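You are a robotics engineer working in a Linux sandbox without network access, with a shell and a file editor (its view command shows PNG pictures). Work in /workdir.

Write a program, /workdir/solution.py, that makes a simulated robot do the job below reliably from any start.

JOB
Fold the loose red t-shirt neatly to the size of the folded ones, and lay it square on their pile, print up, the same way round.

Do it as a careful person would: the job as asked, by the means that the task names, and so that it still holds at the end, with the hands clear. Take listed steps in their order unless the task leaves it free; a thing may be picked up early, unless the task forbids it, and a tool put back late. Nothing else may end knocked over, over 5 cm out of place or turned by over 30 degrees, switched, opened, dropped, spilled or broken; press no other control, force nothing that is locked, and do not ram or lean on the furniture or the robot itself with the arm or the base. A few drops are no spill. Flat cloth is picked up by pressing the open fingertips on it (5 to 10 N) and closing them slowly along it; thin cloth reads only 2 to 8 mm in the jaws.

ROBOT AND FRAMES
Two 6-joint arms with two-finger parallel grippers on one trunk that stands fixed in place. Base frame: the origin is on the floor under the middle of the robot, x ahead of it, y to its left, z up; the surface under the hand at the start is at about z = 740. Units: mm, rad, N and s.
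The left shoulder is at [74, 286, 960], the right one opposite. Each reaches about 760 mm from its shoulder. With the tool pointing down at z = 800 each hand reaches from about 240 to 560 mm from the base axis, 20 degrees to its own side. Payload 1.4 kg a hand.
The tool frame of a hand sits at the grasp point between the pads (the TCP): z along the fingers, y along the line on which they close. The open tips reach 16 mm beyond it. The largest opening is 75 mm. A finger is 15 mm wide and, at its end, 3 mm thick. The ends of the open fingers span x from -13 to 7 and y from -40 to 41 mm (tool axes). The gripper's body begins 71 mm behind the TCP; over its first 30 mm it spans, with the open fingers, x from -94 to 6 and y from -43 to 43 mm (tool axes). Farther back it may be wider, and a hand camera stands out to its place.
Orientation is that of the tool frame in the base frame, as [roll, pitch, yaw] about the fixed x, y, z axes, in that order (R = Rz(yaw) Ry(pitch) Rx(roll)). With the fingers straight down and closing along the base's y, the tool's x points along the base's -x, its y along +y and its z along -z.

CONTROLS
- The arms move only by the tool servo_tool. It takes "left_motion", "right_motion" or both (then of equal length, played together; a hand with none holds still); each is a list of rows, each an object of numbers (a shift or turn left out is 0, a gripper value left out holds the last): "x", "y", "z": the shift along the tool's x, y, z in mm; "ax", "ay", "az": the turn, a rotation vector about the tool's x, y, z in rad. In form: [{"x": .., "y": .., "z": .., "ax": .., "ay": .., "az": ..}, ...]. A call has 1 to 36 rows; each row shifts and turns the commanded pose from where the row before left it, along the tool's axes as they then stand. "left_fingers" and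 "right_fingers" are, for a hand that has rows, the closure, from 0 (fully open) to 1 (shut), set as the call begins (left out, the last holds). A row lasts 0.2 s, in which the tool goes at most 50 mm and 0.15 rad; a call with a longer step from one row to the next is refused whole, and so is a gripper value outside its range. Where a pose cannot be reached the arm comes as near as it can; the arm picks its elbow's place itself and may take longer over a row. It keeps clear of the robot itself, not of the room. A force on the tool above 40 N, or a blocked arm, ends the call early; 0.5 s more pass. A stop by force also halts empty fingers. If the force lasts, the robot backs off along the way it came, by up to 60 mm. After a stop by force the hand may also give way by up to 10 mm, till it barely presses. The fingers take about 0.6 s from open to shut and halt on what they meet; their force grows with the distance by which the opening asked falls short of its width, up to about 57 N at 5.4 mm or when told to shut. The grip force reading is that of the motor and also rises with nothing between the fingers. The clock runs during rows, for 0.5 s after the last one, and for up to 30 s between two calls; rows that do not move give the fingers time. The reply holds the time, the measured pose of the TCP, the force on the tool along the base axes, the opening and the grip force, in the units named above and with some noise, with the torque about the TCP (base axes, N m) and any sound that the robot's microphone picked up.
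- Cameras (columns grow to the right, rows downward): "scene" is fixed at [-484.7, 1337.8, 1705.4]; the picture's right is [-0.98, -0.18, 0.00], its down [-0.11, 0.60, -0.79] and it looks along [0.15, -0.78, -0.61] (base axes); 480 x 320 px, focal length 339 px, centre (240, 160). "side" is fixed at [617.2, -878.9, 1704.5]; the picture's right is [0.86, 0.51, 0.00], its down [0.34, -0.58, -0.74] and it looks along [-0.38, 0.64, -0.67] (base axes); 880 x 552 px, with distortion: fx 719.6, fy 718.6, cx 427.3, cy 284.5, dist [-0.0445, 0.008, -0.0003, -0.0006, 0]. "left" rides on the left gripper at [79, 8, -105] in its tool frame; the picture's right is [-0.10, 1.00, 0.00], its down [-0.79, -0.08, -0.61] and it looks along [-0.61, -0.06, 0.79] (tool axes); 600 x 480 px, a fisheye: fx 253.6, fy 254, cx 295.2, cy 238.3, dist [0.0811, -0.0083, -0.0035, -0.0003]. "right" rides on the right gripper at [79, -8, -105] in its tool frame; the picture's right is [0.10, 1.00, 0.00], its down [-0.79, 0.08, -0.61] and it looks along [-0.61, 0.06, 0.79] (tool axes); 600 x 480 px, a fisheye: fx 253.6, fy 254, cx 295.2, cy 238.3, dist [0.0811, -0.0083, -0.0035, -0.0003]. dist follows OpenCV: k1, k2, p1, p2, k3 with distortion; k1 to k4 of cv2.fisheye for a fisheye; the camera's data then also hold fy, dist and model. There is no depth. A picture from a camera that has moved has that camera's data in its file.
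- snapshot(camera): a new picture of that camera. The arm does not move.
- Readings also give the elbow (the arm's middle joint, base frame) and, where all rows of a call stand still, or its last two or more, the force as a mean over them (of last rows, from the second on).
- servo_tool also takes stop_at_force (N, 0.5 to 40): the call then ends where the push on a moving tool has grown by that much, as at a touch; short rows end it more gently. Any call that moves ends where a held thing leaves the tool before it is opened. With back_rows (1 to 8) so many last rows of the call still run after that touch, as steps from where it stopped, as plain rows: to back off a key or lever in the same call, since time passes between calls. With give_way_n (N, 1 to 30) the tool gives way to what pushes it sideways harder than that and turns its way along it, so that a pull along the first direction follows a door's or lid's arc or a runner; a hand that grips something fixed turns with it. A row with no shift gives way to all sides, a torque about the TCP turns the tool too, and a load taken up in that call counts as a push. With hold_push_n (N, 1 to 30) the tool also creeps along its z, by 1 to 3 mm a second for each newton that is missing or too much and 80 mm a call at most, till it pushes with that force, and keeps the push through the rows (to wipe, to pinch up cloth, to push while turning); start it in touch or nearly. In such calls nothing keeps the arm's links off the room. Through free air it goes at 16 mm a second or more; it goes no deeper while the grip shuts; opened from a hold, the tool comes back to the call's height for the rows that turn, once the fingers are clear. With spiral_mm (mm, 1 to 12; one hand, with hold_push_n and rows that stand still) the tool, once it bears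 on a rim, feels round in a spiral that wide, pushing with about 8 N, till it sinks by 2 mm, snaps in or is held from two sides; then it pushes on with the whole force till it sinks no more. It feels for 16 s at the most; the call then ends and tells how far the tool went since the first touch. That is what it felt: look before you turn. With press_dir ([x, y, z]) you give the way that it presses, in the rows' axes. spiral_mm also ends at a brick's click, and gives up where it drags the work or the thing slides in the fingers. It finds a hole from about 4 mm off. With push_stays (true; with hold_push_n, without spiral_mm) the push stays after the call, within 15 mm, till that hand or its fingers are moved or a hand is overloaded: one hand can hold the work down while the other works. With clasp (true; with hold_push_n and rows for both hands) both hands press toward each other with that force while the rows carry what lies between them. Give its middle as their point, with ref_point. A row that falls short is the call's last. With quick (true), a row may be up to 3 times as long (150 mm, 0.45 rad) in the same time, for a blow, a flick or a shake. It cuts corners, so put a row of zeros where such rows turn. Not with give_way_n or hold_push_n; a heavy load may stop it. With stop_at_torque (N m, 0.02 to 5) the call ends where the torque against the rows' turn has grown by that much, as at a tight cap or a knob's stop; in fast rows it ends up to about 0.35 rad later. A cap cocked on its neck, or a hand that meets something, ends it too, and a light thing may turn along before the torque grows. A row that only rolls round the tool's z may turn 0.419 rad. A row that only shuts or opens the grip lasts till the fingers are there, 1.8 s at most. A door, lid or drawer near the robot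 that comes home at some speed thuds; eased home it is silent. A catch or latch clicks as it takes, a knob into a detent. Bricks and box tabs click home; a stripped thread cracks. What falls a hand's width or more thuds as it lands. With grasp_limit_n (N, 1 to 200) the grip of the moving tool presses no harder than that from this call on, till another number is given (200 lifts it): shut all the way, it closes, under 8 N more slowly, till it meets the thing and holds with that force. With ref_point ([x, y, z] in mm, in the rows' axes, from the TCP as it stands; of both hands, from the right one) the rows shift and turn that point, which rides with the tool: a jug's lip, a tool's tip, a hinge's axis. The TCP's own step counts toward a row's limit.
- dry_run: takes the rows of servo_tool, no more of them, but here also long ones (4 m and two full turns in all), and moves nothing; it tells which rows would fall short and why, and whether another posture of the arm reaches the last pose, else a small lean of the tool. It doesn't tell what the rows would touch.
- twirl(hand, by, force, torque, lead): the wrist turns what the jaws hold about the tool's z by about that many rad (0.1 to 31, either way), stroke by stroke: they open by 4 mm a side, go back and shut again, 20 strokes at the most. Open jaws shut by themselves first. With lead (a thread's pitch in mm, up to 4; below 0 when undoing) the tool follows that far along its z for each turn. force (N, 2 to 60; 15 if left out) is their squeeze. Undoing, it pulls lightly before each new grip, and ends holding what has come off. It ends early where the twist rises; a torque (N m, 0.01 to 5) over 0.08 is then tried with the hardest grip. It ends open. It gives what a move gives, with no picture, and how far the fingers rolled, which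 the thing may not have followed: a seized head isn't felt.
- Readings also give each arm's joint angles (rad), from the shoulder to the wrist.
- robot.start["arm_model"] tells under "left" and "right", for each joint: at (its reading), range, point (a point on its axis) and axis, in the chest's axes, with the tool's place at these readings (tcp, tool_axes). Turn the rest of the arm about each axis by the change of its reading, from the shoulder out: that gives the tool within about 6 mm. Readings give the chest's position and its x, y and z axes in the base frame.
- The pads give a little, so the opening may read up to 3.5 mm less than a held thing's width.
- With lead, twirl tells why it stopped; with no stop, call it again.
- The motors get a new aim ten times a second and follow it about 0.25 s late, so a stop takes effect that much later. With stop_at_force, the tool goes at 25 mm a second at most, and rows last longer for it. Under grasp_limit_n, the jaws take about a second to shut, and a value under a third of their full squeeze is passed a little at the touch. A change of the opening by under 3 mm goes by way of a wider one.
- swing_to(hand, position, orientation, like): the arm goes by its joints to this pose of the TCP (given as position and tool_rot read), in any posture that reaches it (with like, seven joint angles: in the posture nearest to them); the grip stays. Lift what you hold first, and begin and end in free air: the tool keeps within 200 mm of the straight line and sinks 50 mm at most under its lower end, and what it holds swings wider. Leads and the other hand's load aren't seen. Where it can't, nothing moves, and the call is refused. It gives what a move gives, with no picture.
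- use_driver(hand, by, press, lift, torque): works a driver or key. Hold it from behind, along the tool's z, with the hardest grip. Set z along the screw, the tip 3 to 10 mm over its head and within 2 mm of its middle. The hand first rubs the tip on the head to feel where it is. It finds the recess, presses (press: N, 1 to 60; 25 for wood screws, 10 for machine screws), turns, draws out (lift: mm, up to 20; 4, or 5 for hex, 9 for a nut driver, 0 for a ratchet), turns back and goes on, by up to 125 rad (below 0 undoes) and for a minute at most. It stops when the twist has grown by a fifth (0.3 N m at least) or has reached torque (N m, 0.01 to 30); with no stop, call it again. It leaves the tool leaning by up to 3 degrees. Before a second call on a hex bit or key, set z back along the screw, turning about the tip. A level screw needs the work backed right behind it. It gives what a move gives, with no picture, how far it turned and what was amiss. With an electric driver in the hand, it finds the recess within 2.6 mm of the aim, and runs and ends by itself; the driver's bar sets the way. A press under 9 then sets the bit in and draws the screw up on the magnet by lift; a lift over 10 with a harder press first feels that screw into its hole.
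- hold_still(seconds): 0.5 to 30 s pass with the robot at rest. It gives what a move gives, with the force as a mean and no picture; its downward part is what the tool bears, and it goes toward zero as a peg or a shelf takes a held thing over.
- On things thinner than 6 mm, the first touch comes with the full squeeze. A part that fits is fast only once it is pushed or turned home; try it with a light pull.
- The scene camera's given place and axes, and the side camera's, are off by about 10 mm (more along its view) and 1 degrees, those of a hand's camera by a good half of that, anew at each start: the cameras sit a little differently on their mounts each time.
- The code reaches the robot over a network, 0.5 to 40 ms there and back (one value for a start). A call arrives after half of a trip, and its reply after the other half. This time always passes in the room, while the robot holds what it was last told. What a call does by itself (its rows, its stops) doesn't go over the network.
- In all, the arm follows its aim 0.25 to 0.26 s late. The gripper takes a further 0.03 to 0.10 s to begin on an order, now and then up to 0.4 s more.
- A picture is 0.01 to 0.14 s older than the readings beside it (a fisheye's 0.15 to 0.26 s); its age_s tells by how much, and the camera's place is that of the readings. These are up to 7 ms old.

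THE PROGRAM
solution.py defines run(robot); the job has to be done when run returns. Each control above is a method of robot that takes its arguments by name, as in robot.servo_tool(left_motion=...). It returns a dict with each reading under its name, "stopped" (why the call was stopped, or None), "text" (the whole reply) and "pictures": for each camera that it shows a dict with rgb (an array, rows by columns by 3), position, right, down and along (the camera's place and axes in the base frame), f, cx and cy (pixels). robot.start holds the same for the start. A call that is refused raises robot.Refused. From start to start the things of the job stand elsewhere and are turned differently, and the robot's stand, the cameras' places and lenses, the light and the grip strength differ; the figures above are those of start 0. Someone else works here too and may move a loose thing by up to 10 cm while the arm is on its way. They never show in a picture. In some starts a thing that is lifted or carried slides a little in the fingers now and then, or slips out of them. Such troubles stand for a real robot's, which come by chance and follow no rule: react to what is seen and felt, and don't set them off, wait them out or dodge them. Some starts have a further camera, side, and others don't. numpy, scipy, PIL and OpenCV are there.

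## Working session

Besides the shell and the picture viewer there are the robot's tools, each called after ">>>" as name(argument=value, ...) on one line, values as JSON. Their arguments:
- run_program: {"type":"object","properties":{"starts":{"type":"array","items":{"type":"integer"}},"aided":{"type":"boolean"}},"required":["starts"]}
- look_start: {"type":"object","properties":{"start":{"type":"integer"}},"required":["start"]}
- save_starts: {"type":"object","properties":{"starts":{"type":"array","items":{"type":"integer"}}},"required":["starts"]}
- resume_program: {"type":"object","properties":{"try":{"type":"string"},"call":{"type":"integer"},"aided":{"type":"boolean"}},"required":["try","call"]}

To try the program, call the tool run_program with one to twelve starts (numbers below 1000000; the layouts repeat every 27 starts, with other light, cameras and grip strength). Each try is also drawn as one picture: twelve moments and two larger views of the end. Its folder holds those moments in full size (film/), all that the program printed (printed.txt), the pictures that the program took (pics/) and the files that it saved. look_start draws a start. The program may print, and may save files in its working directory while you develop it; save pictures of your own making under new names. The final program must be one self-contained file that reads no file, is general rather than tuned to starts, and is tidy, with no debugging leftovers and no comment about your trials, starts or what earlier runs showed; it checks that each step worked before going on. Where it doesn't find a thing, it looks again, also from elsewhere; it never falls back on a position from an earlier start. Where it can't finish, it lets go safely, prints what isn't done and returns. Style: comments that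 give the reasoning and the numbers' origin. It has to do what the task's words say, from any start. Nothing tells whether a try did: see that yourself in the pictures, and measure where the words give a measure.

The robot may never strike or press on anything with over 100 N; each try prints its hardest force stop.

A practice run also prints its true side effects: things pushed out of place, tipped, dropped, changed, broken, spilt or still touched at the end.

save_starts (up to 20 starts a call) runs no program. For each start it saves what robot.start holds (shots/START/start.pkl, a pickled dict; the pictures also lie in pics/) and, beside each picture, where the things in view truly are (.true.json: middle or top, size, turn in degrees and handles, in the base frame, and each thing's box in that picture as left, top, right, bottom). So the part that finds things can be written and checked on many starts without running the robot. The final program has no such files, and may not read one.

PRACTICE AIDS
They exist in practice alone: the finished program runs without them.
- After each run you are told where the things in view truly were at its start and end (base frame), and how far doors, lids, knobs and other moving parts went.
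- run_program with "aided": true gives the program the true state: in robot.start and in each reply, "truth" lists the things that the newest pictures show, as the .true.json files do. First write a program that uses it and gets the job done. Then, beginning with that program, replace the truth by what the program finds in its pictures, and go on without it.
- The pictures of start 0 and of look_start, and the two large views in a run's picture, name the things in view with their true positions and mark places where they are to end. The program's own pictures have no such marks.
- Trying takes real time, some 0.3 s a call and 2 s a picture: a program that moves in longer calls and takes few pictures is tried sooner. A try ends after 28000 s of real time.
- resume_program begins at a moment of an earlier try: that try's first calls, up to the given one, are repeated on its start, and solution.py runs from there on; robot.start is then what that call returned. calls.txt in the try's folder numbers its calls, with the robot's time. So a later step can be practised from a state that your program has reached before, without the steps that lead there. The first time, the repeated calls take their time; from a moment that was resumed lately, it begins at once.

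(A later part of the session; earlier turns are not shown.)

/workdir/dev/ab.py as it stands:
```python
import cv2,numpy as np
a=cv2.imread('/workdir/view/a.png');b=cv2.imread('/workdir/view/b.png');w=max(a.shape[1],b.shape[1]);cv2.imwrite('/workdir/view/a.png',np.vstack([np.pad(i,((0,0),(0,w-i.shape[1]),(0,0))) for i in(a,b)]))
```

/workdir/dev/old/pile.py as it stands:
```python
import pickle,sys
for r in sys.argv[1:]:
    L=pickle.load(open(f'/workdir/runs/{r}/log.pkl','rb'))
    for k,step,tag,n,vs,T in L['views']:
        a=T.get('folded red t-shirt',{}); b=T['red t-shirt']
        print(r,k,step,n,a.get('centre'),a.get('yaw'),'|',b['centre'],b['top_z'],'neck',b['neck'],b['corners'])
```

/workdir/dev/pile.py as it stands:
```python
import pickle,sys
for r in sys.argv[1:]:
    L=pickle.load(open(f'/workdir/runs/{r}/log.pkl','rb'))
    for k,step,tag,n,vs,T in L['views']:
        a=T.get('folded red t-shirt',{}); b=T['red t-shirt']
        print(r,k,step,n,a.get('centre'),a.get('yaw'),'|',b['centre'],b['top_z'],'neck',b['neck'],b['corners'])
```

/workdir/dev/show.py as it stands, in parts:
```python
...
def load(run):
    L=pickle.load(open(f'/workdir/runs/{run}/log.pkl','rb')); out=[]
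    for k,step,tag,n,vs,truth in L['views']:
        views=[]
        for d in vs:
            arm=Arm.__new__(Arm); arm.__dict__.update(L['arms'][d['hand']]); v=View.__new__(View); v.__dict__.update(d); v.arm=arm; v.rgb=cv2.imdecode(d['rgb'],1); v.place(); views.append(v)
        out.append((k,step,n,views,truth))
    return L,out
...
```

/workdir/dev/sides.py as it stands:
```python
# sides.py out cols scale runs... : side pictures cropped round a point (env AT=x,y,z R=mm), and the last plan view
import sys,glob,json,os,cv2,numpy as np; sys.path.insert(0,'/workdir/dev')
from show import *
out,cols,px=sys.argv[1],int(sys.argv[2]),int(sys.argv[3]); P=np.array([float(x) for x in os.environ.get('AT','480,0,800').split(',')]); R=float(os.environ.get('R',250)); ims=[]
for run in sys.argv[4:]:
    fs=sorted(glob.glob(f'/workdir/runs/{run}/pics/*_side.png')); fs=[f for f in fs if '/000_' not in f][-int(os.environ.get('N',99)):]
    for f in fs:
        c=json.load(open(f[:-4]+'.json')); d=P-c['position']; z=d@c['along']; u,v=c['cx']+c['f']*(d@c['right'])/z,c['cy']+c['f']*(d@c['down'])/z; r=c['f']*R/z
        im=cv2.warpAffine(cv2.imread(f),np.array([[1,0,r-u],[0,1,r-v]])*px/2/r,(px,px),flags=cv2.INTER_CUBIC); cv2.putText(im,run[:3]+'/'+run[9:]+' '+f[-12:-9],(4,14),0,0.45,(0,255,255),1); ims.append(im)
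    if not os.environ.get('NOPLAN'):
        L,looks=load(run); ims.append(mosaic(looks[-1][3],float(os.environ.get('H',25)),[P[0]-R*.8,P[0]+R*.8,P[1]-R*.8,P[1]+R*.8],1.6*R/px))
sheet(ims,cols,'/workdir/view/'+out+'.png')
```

```bash
cd /workdir; for r in 37 48 50; do echo == $r; grep -vE "\| [lr] n|side picture" runs/022_start$r/trace.txt | cut -c1-420 | head -42; done; BOX=130,800,-380,380 python3 dev/show.py a 4 2.4 'first_fold (1[2-9]|2[0-9])' 022_start48 022_start50
```

```text
== 37
layout 10 {}
== survey after call 0
    {'level': 5.5, 'misfit': [0.6, 0.6, 0.7, 0.6, 0.5, 0.5, 1.4, 1.1, 0.7, 1.5, 0.9, 0.6, 0.6, 0.5, 0.6, 0.5, 0.6, 0.5, 0.6, 0.6], 'free': [-357.0, 325.0], 'front': 198.0, 'top': 63.0, 'pile': ([383.0, -469.0], 10.3), 'size': [204.6, 172.4]}
    TRUTH ('own_corners', [[292.0, 113.0, 756.0], [492.0, -150.0, 750.0], [639.0, -285.0, 743.0], [571.0, 0.0, 749.0]]) ('neck', [701.0, -25.0, 742.0]) ('top_z', 759.0) ('corners', [[405.0, -219.0, 752.0], [629.0, -293.0, 743.0], [669.0, 93.0, 746.0], [284.0, 107.0, 755.0]])
== first_fold after call 37
    matched 552.0
    TROUBLE the shirt does not lie spread out with its print up
    matched 621.0
    drift left [367.7  57. ] [ 1.7 -5.9]
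    drift right [ 620.9 -170.1] [3.1 0.7]
    matched 729.0
    drift right [ 510.9 -189.1] [-4.1  1.5]
    corner -104.56313419896216
    corner -4.6451201221059275
    drift left [271.2 104.1] [-1.2  0.1]
    {'level': 5.5, 'free': [-357.0, 325.0], 'front': 198.0, 'top': 63.0, 'pile': ([383.0, -469.0], 10.3), 'size': [204.6, 172.4], 'shirt': ([520.0, -220.0], -90.0)}
    TRUTH ('own_corners', [[360.0, 164.0, 748.0], [564.0, 194.0, 746.0], [474.0, -126.0, 761.0], [308.0, -127.0, 742.0]]) ('neck', [538.0, -231.0, 742.0]) ('top_z', 770.0) ('corners', [[317.0, 125.0, 746.0], [308.0, -127.0, 742.0], [617.0, -217.0, 745.0], [612.0, 201.0, 742.0]])
== second_fold after call 103
    matched 393.0 neck 88.65060123218427 skew -2.18872768723665
    drift left [345.8 155. ] [-1.9 -2.9]
    drift right [ 303.4 -113.8] [-3.3  9. ]
    strip [437.3 190.7]
    {'level': 12.0, 'free': [-357.0, 325.0], 'front': 198.0, 'top': 63.0, 'pile': ([383.0, -469.0], 10.3), 'size': [204.6, 172.4], 'shirt': ([554.0, -220.0], -86.0), 'strip': ([528.0, -16.0], -87.0)}
    TRUTH ('own_corners', [[502.0, 163.0, 747.0], [559.0, 194.0, 745.0], [469.0, -129.0, 745.0], [565.0, -108.0, 752.0]]) ('neck', [534.0, -232.0, 742.0]) ('top_z', 782.0) ('corners', [[434.0, 187.0, 744.0], [451.0, -221.0, 744.0], [612.0, -217.0, 751.0], [608.0, 203.0, 753.0]])
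== cross_fold after call 126
    drift left [467.3  91.3] [-1.2 -9.9]
    drift right [ 588.8 -122.5] [-4.3  3.9]
    strip [427.4 204.8]
    drift left [267.2  71.5] [-0.6 -4.5]
    drift right [260.7 -68.6] [ 0.4 16.6]
    packet [217.1 221.5]
    {'level': 20.0, 'free': [-357.0, 325.0], 'front': 198.0, 'top': 63.0, 'pile': ([383.0, -469.0], 10.3), 'size': [204.6, 172.4], 'shirt': ([554.0, -220.0], -86.0), 'strip': ([455.0, 13.0], 180.5), 'packet': ([556.0, 10.0], -2.5)}
    TRUTH ('own_corners', [[623.0, 30.0, 746.0], [647.0, -36.0, 744.0], [563.0, 51.0, 759.0], [557.0, -14.0, 745.0]]) ('neck', [659.0, 7.0, 743.0]) ('top_z', 794.0) ('corners', [[458.0, 100.0, 766.0], [460.0, -100.0, 759.0], [656.0, -92.0, 749.0], [640.0, 98.0, 752.0]])
== put_on_pile after call 174
    drift right [467.7 -90.7] [-3.1  8.8]
    model [ 534.8 -149.4] 30.99469317124275
    model [ 474.5 -323.7] 22.87655391349356
    model [ 383.3 -471.6] 9.738136896661722
    result [6.1 3.4] 6.771556208570843 [227.8 218.7] [217.2 184.3]
    {'level': 20.0, 'free': [-357.0, 325.0], 'front': 198.0, 'top': 42.0, 'pile': ([383.0, -472.0], 9.7), 'size': [217.2, 184.3], 'shirt': ([554.0, -220.0], -86.0), 'strip': ([455.0, 13.0], 180.5), 'packet': ([389.0, -467.0], 16.5)}
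    TRUTH ('own_corners', [[459.0, -418.0, 788.0], [501.0, -477.0, 785.0], [398.0, -416.0, 800.0], [410.0, -481.0, 786.0]]) ('neck', [500.0, -439.0, 786.0]) ('top_z', 833.0) ('corners', [[283.0, -396.0, 804.0], [331.0, -589.0, 793.0], [523.0, -529.0, 777.0], [462.0, -347.0, 790.0]])
== 48
layout 21 {}
== survey after call 0
    {'level': 5.5, 'misfit': [0.6, 0.7, 0.8, 0.6, 0.7, 0.5, 0.7, 0.8, 0.9, 0.6, 0.8, 0.6, 1.0, 0.6, 0.7, 0.7, 0.6, 0.6, 0.6, 0.6], 'free': [-189.0, 500.0], 'front': 200.0, 'top': 42.0, 'pile': ([358.0, -296.0], 12.0), 'size': [214.5, 181.5]}
    TRUTH ('own_corners', [[224.0, 270.0, 755.0], [374.0, -25.0, 749.0], [494.0, -183.0, 743.0], [478.0, 109.0, 749.0]]) ('neck', [601.0, 62.0, 742.0]) ('top_z', 759.0) ('corners', [[276.0, -77.0, 752.0], [483.0, -190.0, 743.0], [592.0, 184.0, 746.0], [215.0, 265.0, 755.0]])
== first_fold after call 34
    matched 723.0
    drift left [297.3 206.9] [ 1.1 -1.6]
    drift right [493.7 -70.7] [-0.1  4.4]
    matched 393.0
    TROUBLE the shirt does not lie spread out with its print up
    matched 399.0
    TROUBLE the shirt does not lie spread out with its print up
    matched 396.0
    TROUBLE the shirt does not lie spread out with its print up
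Traceback (most recent call last):
  File "solution.py", line 1171, in run
    job.attempt(getattr(job, step))
    ~~~~~~~~~~~^^^^^^^^^^^^^^^^^^^^
  File "solution.py", line 1086, in attempt
    return step()
  File "solution.py", line 954, in first_fold
    self.bring_near()
    ~~~~~~~~~~~~~~~^^
  File "solution.py", line 874, in bring_near
    raise Trouble("the shirt does not lie spread out with its print up")
<run_path>.Trouble: the shirt does not lie spread out with its print up

== 50
layout 23 {}
== survey after call 0
    {'level': 5.5, 'misfit': [0.5, 0.6, 0.5, 0.5, 0.3, 0.4, 1.5, 0.9, 0.6, 0.6, 0.6, 0.5, 0.5, 0.5, 0.6, 0.5, 0.5, 0.6, 0.5, 0.6], 'free': [-437.0, 275.1], 'front': 246.0, 'top': 63.0, 'pile': ([409.0, -533.0], 5.0), 'size': [197.4, 165.5]}
    TRUTH ('own_corners', [[400.0, 106.0, 756.0], [539.0, -194.0, 749.0], [653.0, -357.0, 743.0], [648.0, -65.0, 749.0]]) ('neck', [769.0, -117.0, 742.0]) ('top_z', 759.0) ('corners', [[439.0, -243.0, 752.0], [642.0, -363.0, 743.0], [764.0, 5.0, 746.0], [390.0, 101.0, 755.0]])
== first_fold after call 37
    matched 564.0
    TROUBLE the shirt does not lie spread out with its print up
    matched 612.0
    drift left [458.1  40.4] [-2.5 -3. ]
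    drift right [ 650.5 -240. ] [-2.2 -2.1]
    matched 582.0
    TROUBLE the shirt does not lie spread out with its print up
    matched 588.0
    TROUBLE the shirt does not lie spread out with its print up
Traceback (most recent call last):
  File "solution.py", line 1171, in run
    job.attempt(getattr(job, step))
    ~~~~~~~~~~~^^^^^^^^^^^^^^^^^^^^
  File "solution.py", line 1086, in attempt
    return step()
  File "solution.py", line 954, in first_fold
    self.bring_near()
    ~~~~~~~~~~~~~~~^^
  File "solution.py", line 874, in bring_near
    raise Trouble("the shirt does not lie spread out with its print up")
<run_path>.Trouble: the shirt does not lie spread out with its print up
```

View /workdir/view/a.png

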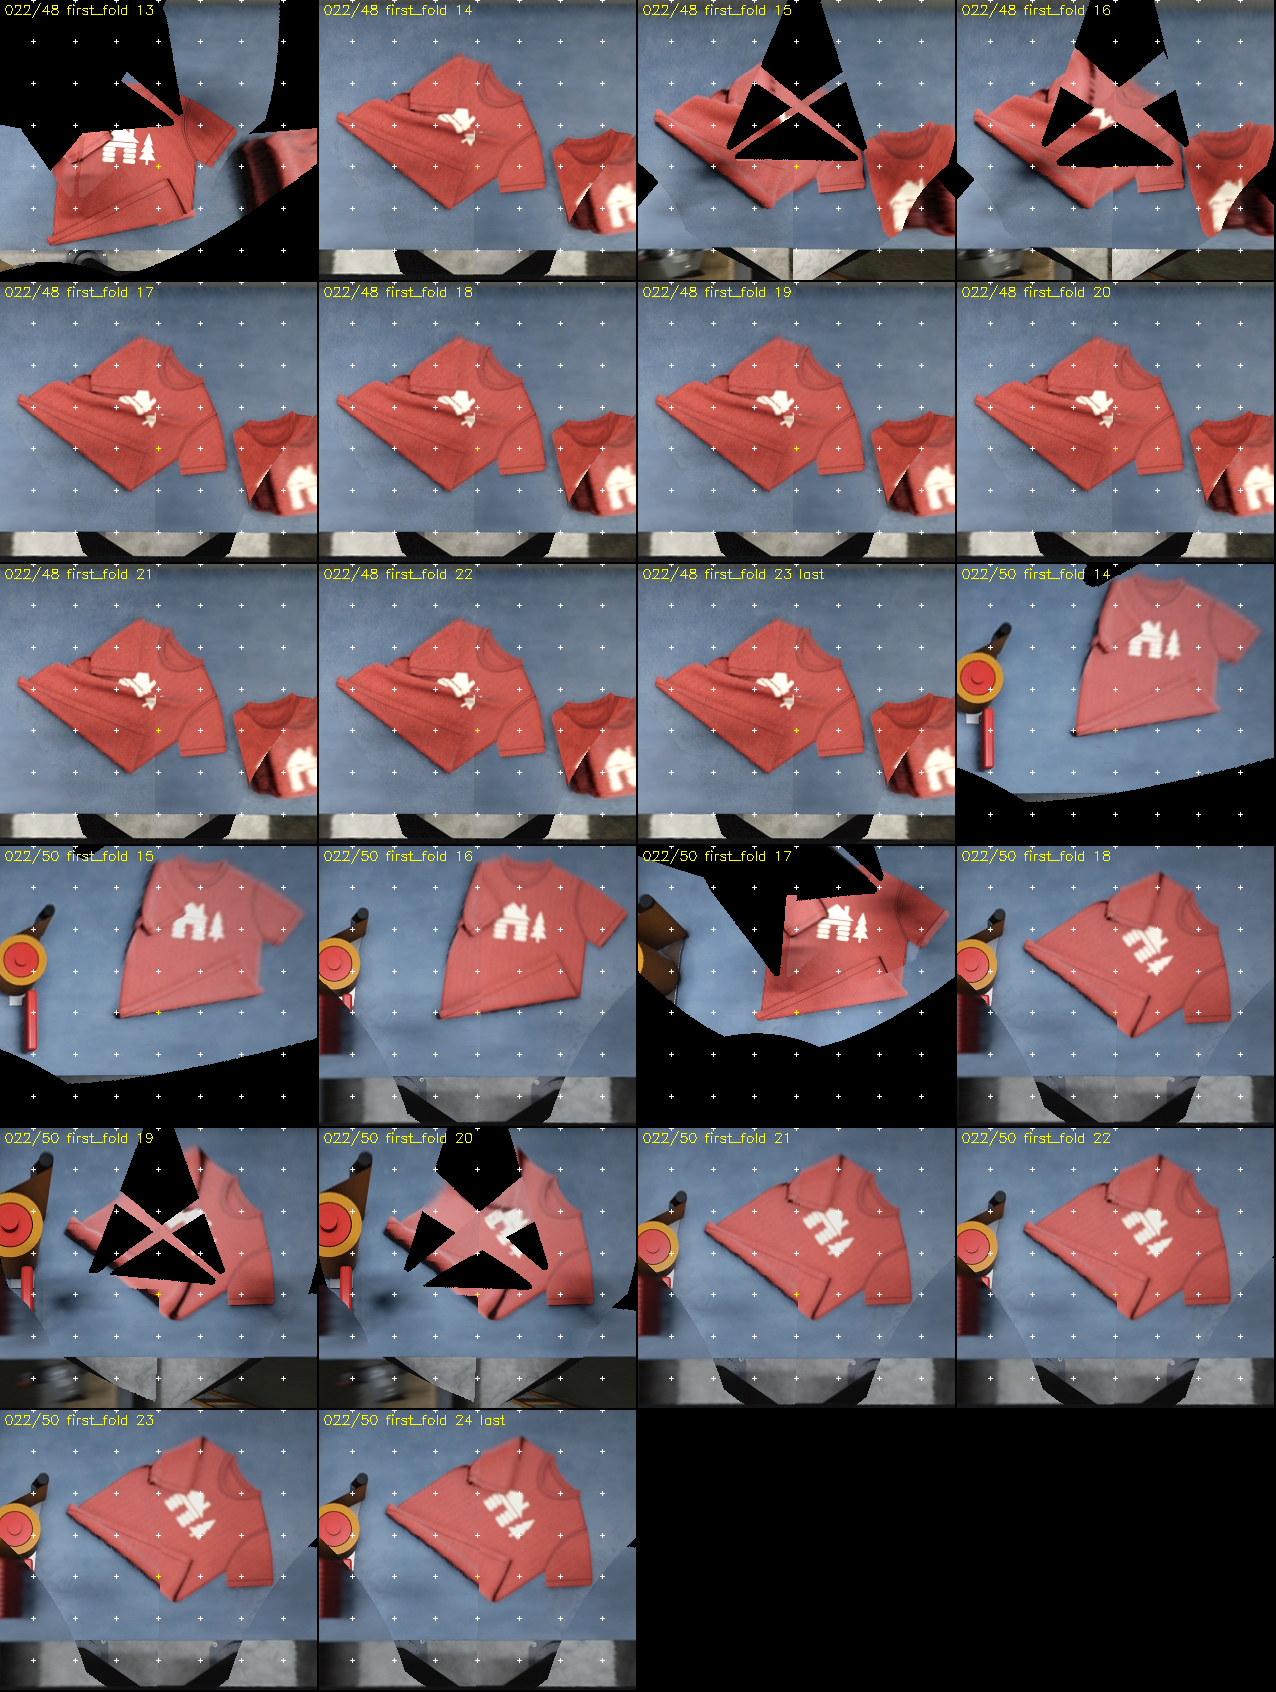

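```bash
cd /workdir; python3 dev/pile.py 022_start37 | cut -c13-45 | tr '\n' ';' | cut -c1-1500; echo; grep -E "slide" runs/022_start48/trace.txt | cut -c1-190; BOX=200,700,-300,300 H=8 python3 dev/show.py a 4 1.9 'first_fold (18|21|last)|(first|second|cross)_fold.*last' 022_start37;  AT=480,-250,780 R=330 NOPLAN=1 python3 dev/sides.py b 4 315 022_start37; python3 dev/ab.py
```

```text
1 survey 3 [394.0, -468.0, 771.0];2 survey 6 [394.0, -468.0, 771.0];3 survey 9 [394.0, -468.0, 771.0];4 survey 12 [394.0, -468.0, 771.0;5 survey 15 [394.0, -468.0, 771.0;6 survey 18 [394.0, -468.0, 771.0;7 survey 21 [394.0, -468.0, 771.0;8 survey 24 [394.0, -468.0, 771.0;9 survey 27 [394.0, -468.0, 771.0;10 survey 30 [394.0, -468.0, 771.;11 survey 33 [394.0, -468.0, 771.;12 survey 35 [394.0, -468.0, 771.;13 survey 37 [394.0, -468.0, 771.;14 first_fold 39 [394.0, -468.0, ;15 first_fold 42 [394.0, -468.0, ;16 first_fold 47 [394.0, -468.0, ;17 first_fold 50 [394.0, -468.0, ;18 first_fold 62 [394.0, -468.0, ;19 first_fold 64 [394.0, -468.0, ;20 first_fold 69 [394.0, -468.0, ;21 first_fold 82 [394.0, -468.0, ;22 first_fold 84 [394.0, -468.0, ;23 first_fold 88 [394.0, -468.0, ;24 first_fold 96 [394.0, -468.0, ;25 first_fold 99 [394.0, -468.0, ;26 first_fold 103 [394.0, -468.0,;27 second_fold 106 [394.0, -468.0;28 second_fold 112 [394.0, -468.0;29 second_fold 118 [394.0, -468.0;30 second_fold 121 [394.0, -468.0;31 second_fold 126 [394.0, -468.0;32 cross_fold 129 [394.0, -468.0,;33 cross_fold 141 [394.0, -468.0,;34 cross_fold 143 [394.0, -468.0,;35 cross_fold 148 [394.0, -468.0,;36 cross_fold 153 [394.0, -468.0,;37 cross_fold 159 [394.0, -468.0,;38 cross_fold 165 [394.0, -468.0,;39 cross_fold 168 [394.0, -468.0,;40 cross_fold 173 [394.0, -468.0,;41 put_on_pile 176 [394.0, -468.0;42 put_on_pile 178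 [394.0, -468.0;43 put_on_pile 180 [394.0, -468.0;44 put_on_pile 184 [394.0, -468.0;45 p

 35 t= 38.6 r=  98 bring_near.slide.approach.travel | l n15 [299 207  78] off[2 0 3] F[-1  2  0] g15.9 | r n15 [493 -72  80] off[-1 -2  5] F[-4 -2  0] g16.5 
 38 t= 40.1 r= 104 bring_near.slide.touch.travel | l n2 [301 206  22] off[ 4 -1  5] F[-1 -1  1] g15.9 | r n2 [490 -73  19] off[-3 -3  2] F[-2  0  1] g16.5 
 39 t= 40.8 r= 107 bring_near.slide.touch.settle | l n1 [297 207  15] off[3 0 5] F[0 0 1] g15.9 | r n1 [495 -70  10] off[-1 -2 -2] F[ 2  2 -1] g16.5 
 40 t= 43.0 r= 125 bring_near.slide.touch.stay.stay | l n8 [297 207   1] off[ 3  0 -9] F[0 0 0] g15.9 | r n8 [500 -67   4] off[ 3  1 -8] F[-1 -1  4] g16.5 
 41 t= 44.1 r= 141 bring_near.slide.wipe | l n3 [329 222   0] off[-7 -2 -9] F[-2 -1  1] g15.9 | r n3 [496 -74   4] off[12 10 -8] F[3 2 5] g16.5 
 42 t= 45.7 r= 165 bring_near.slide.wipe | l n5 [420 242   0] off[-7 -2 -9] F[-3  0  2] g15.9 | r n5 [473 -95   4] off[16 10 -8] F[4 2 5] g16.5 
 43 t= 48.0 r= 208 bring_near.slide.wipe | l n6 [527 247   1] off[-5 -2 -8] F[-4  0  3] g15.9 | r n6 [444 -91   4] off[14  3 -9] F[2 1 5] g15.9 
 44 t= 48.9 r= 225 bring_near.slide.lift_off | l n2 [527 248  16] off[ -5  -2 -10] F[0 0 0] g15.9 | r n2 [427 -98  18] off[ -1  -5 -11] F[ 0 -1 -1] g15.9 
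 45 t= 51.0 r= 228 bring_near.slide.see.look_from.travel | l n8 [388 224 299] off[ 9  4 -1] F[-1  0 -1] g15.9 | r n8 [ 383 -215  299] off[ 3  6 -1] F[1 0 0] g15.9 
```

View /workdir/view/a.png

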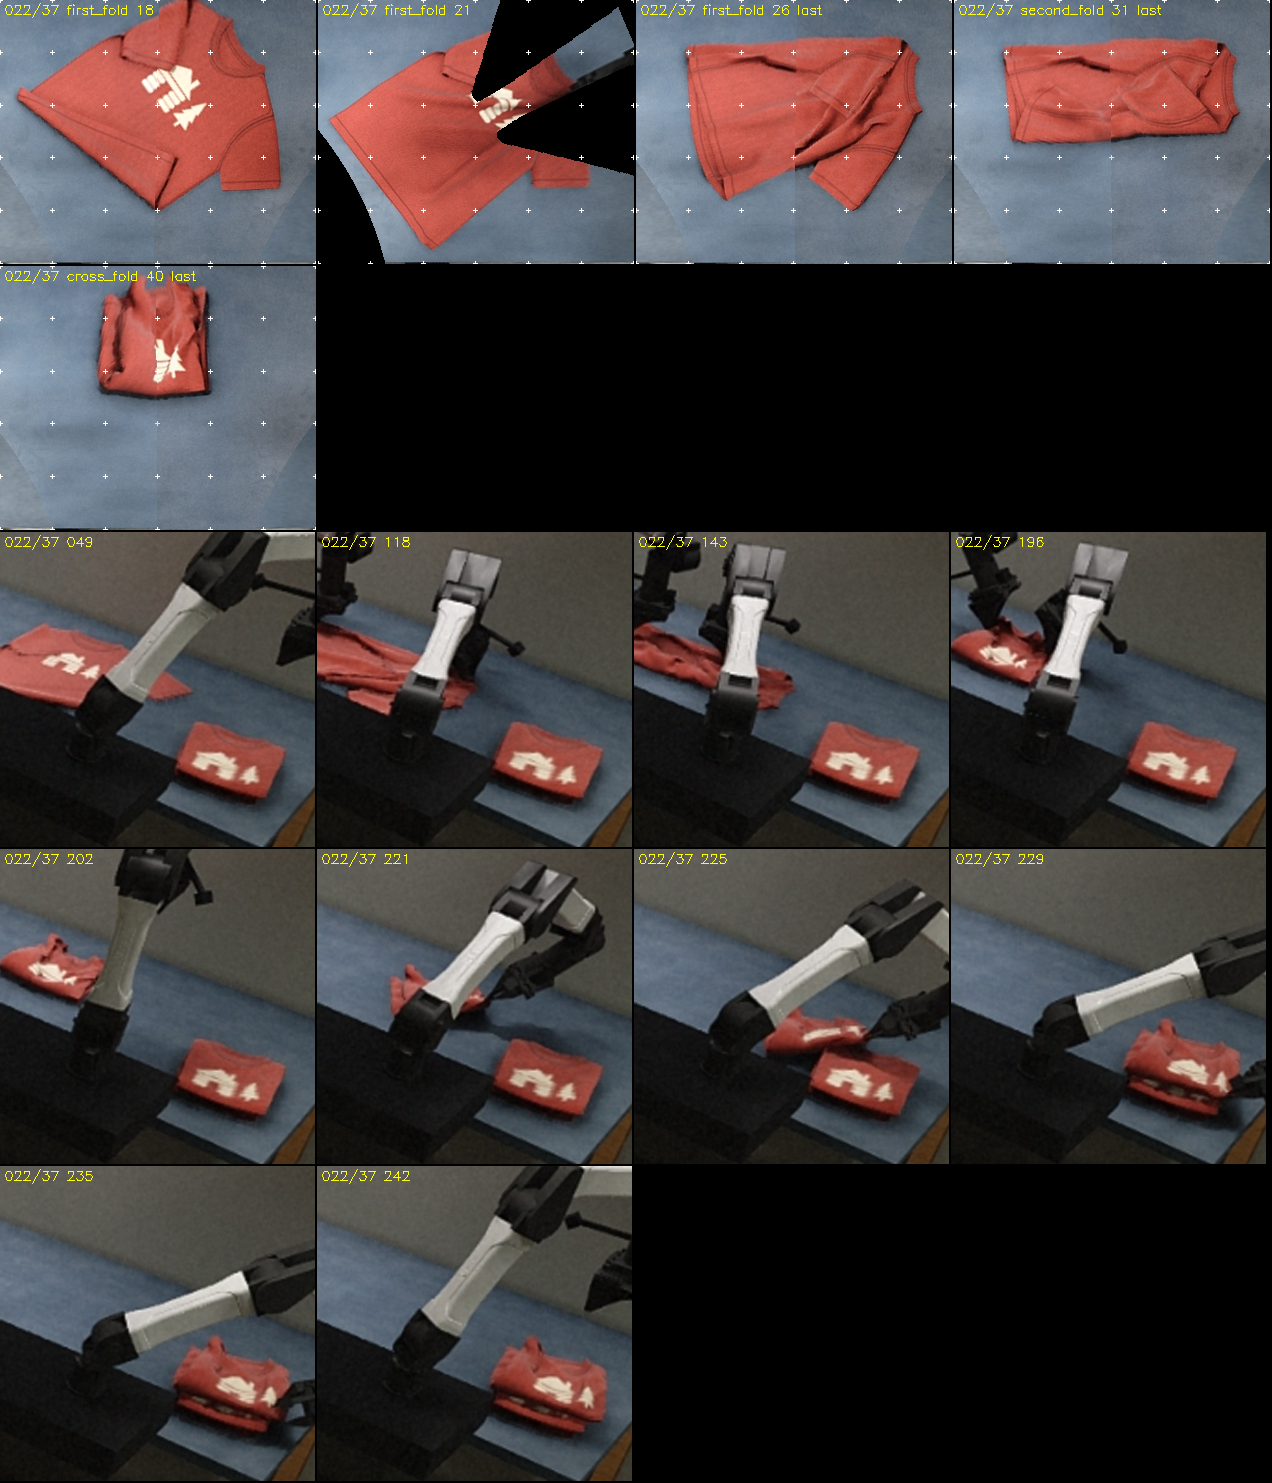

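```bash
cd /workdir; grep -E "take_sh|open_hem|take_hem|turn_over" runs/022_start37/trace.txt | cut -c1-190; grep -E "turn_over" runs/011_start0/trace.txt | cut -c1-190; python3 - <<'E'
import pickle
L=pickle.load(open('/workdir/runs/022_start37/log.pkl','rb'))
for k,step,tag,n,vs,T in L['views']:
    if 18<=k<=26: b=T['red t-shirt']; print(k,n,b['own_corners'],b['neck'])
E
python3 - <<'E'
import cv2
im=cv2.imread('/workdir/runs/022_start37/film.png'); print(im.shape)
E
ls runs/022_start37/film
```

```text
 63 t= 65.0 r= 263 take_shoulder.pinch.approach.travel | r n9 [ 507 -188   80] off[-4  1  7] F[-2  0  0] g29.6 
 65 t= 66.5 r= 266 take_shoulder.pinch.pinch.touch.travel | r n2 [ 511 -183   27] off[ 5  5 12] F[1 1 0] g29.6 
 66 t= 67.2 r= 267 take_shoulder.pinch.pinch.touch.settle | r n1 [ 506 -185   14] off[ 3  7 12] F[0 0 0] g29.6 
 67 t= 68.0 r= 269 take_shoulder.pinch.pinch.touch.settle | r n1 [ 506 -187   11] off[ 2  7 11] F[0 0 0] g29.6 
 68 t= 70.1 r= 281 take_shoulder.pinch.pinch.touch.stay.stay | r n8 [ 506 -187    2] off[3 7 2] F[-3  0  5] g29.6 
 70 t= 73.2 r= 310 take_shoulder.pinch.pinch.stay.stay | r n1 [ 510 -186    2] off[7 8 2] F[-1  0  6] g3.6 
 71 t= 74.0 r= 316 take_shoulder.pinch.pinch.lift_off | r n1 [ 509 -186    4] off[ 6  8 -7] F[1 1 1] g3.6 
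 72 t= 75.4 r= 329 open_hem | r n4 [ 504 -188   26] off[-3 -1  0] F[ 0  0 -1] g3.6 
 73 t= 77.8 r= 348 open_hem.touch.travel | l n9 [439 -35  31] off[ 8  9 14] F[0 0 0] g29.9 
 74 t= 78.6 r= 353 open_hem.touch.settle | l n1 [438 -48  21] off[14  4 19] F[-1  2  0] g29.9 
 75 t= 79.3 r= 358 open_hem.touch.settle | l n1 [435 -47  10] off[16  2 14] F[ 1 -1  1] g29.9 
 76 t= 80.1 r= 364 open_hem.touch.settle | l n1 [429 -42   5] off[14  5  6] F[ 2 -3  1] g29.9 
 77 t= 82.2 r= 376 open_hem.touch.stay.stay | l n8 [429 -42   4] off[13  5  5] F[1 0 2] g29.9 
 78 t= 84.2 r= 390 open_hem.wipe | l n6 [366  24   5] off[ 32 -18   5] F[ 0 -1  6] g29.9 
 79 t= 86.3 r= 411 open_hem.wipe | l n8 [240 161   4] off[12 -1  5] F[ 0 -2 -1] g29.9 
 80 t= 87.3 r= 419 open_hem.lift_off | l n2 [238 163  42] off[10  1  8] F[ 0 -1 -1] g29.9 
 81 t= 89.2 r= 432 open_hem | l n6 [405  98 228] off[ 2  0 -1] F[-2  1 -2] g29.9 | r n6 [ 500 -188    5] off[-6 -1 -5] F[1 0 2] g3.4 
 83 t= 91.3 r= 449 take_hem.pinch.approach.travel | l n5 [280 104  70] off[ 8 -1 -5] F[ 1 -1  0] g29.9 
 85 t= 92.8 r= 460 take_hem.pinch.pinch.touch.travel | l n2 [278 104  20] off[ 8 -1  4] F[0 0 0] g29.9 
 86 t= 93.5 r= 464 take_hem.pinch.pinch.touch.settle | l n1 [271 104  16] off[ 8 -1  5] F[0 0 0] g29.9 
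 87 t= 95.7 r= 480 take_hem.pinch.pinch.touch.stay.stay | l n8 [271 104   1] off[  8  -1 -10] F[0 1 6] g29.9 
 89 t= 98.8 r= 507 take_hem.pinch.pinch.stay.stay | l n1 [271 103   1] off[  8  -1 -10] F[0 0 6] g2.4 
 90 t= 99.5 r= 512 take_hem.pinch.pinch.lift_off | l n1 [267 107   8] off[ 4  2 -4] F[ 1 -1  0] g2.4 
 91 t=100.5 r= 519 turn_over | l n2 [268 107  54] off[ 0  0 -5] F[0 0 0] g2.4 | r n2 [ 499 -191   44] off[-10  -1 -15] F[ 0  0 -1] g3.4 
 92 t=103.7 r= 543 turn_over | l n13 [225 187 369] off[ 0 -5 -3] F[ 1  1 -2] g2.4 | r n13 [ 223 -190  368] off[-3  2 -2] F[0 0 0] g3.4 
 93 t=108.0 r= 570 turn_over | l n19 [610 184  19] off[ 1 -8  6] F[-1  0  0] g2.4 | r n19 [ 604 -189   14] off[-6  2  2] F[-4  0  1] g3.4 
 94 t=108.8 r= 576 turn_over.settle | l n1 [609 193   5] off[ 0 -6  1] F[ 3 -1  0] g2.4 | r n1 [ 611 -191    9] off[-5  2  4] F[-3  0  1] g3.4 
 97 t=110.3 r= 588 turn_over.stay.stay | l n1 [610 193   5] off[ 1 -5  1] F[1 0 1] g26.4 | r n1 [ 614 -192    9] off[-3  2  4] F[-1 -1  1] g26.4 
101 t=113.3 r= 604 turn_over.see.look_from.travel | l n9 [383 217 300] off[ 3 -3  1] F[2 0 1] g26.4 | r n9 [ 378 -223  289] off[ -2  -4 -10] F[1 0 1] g26.4 
== turn_over after call 61
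 62 t= 76.8 r= 381 turn_over | l n15 [226 190 370] off[ 1 -4 -2] F[ 0 -1 -1] g2.9 | r n15 [ 223 -191  365] off[-2  3 -7] F[-1  0 -2] g3.5 
 63 t= 81.2 r= 411 turn_over | l n19 [610 188  22] off[ 0 -6  8] F[-3  1  2] g2.6 | r n19 [ 605 -190   16] off[-5  4  2] F[-3  0  0] g3.5 
 64 t= 82.0 r= 418 turn_over.settle | l n1 [614 193  12] off[ 4 -7 11] F[-2  0  0] g2.6 | r n1 [ 614 -192    7] off[-1  6  1] F[2 1 3] g3.5 
 67 t= 83.4 r= 433 turn_over.stay.stay | l n1 [615 193  10] off[ 5 -7  8] F[0 0 4] g25.6 | r n1 [ 619 -193   10] off[4 5 4] F[2 2 2] g26.2 
 71 t= 86.4 r= 449 turn_over.look_from.travel | l n10 [335 230 301] off[5 0 1] F[0 0 0] g25.6 | r n10 [ 332 -229  296] off[ 2  1 -4] F[ 0 -1  0] g26.6 
18 62 [[531.0, 261.0, 755.0], [402.0, -43.0, 751.0], [356.0, -237.0, 743.0], [570.0, -37.0, 748.0]] [612.0, -162.0, 742.0]
19 64 [[531.0, 261.0, 755.0], [402.0, -43.0, 751.0], [356.0, -237.0, 743.0], [570.0, -37.0, 748.0]] [612.0, -162.0, 742.0]
20 69 [[531.0, 261.0, 755.0], [402.0, -43.0, 751.0], [356.0, -237.0, 743.0], [570.0, -37.0, 748.0]] [612.0, -162.0, 742.0]
21 82 [[475.0, 280.0, 746.0], [227.0, 83.0, 755.0], [357.0, -225.0, 741.0], [534.0, -42.0, 748.0]] [574.0, -168.0, 742.0]
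22 84 [[475.0, 280.0, 746.0], [227.0, 83.0, 755.0], [357.0, -225.0, 741.0], [534.0, -42.0, 748.0]] [574.0, -168.0, 742.0]
23 88 [[475.0, 280.0, 746.0], [226.0, 82.0, 755.0], [357.0, -225.0, 741.0], [534.0, -42.0, 748.0]] [574.0, -168.0, 742.0]
24 96 [[360.0, 164.0, 748.0], [565.0, 194.0, 745.0], [480.0, -126.0, 765.0], [308.0, -127.0, 742.0]] [540.0, -232.0, 742.0]
25 99 [[360.0, 164.0, 748.0], [559.0, 193.0, 752.0], [473.0, -126.0, 760.0], [308.0, -127.0, 742.0]] [538.0, -231.0, 742.0]
26 103 [[360.0, 164.0, 748.0], [564.0, 194.0, 746.0], [474.0, -126.0, 761.0], [308.0, -127.0, 742.0]] [538.0, -231.0, 742.0]
(1000, 1280, 3)
00_0s.png
01_19s.png
02_37s.png
03_57s.png
04_73s.png
05_89s.png
06_104s.png
07_124s.png
08_145s.png
09_170s.png
10_201s.png
11_233s.png
```

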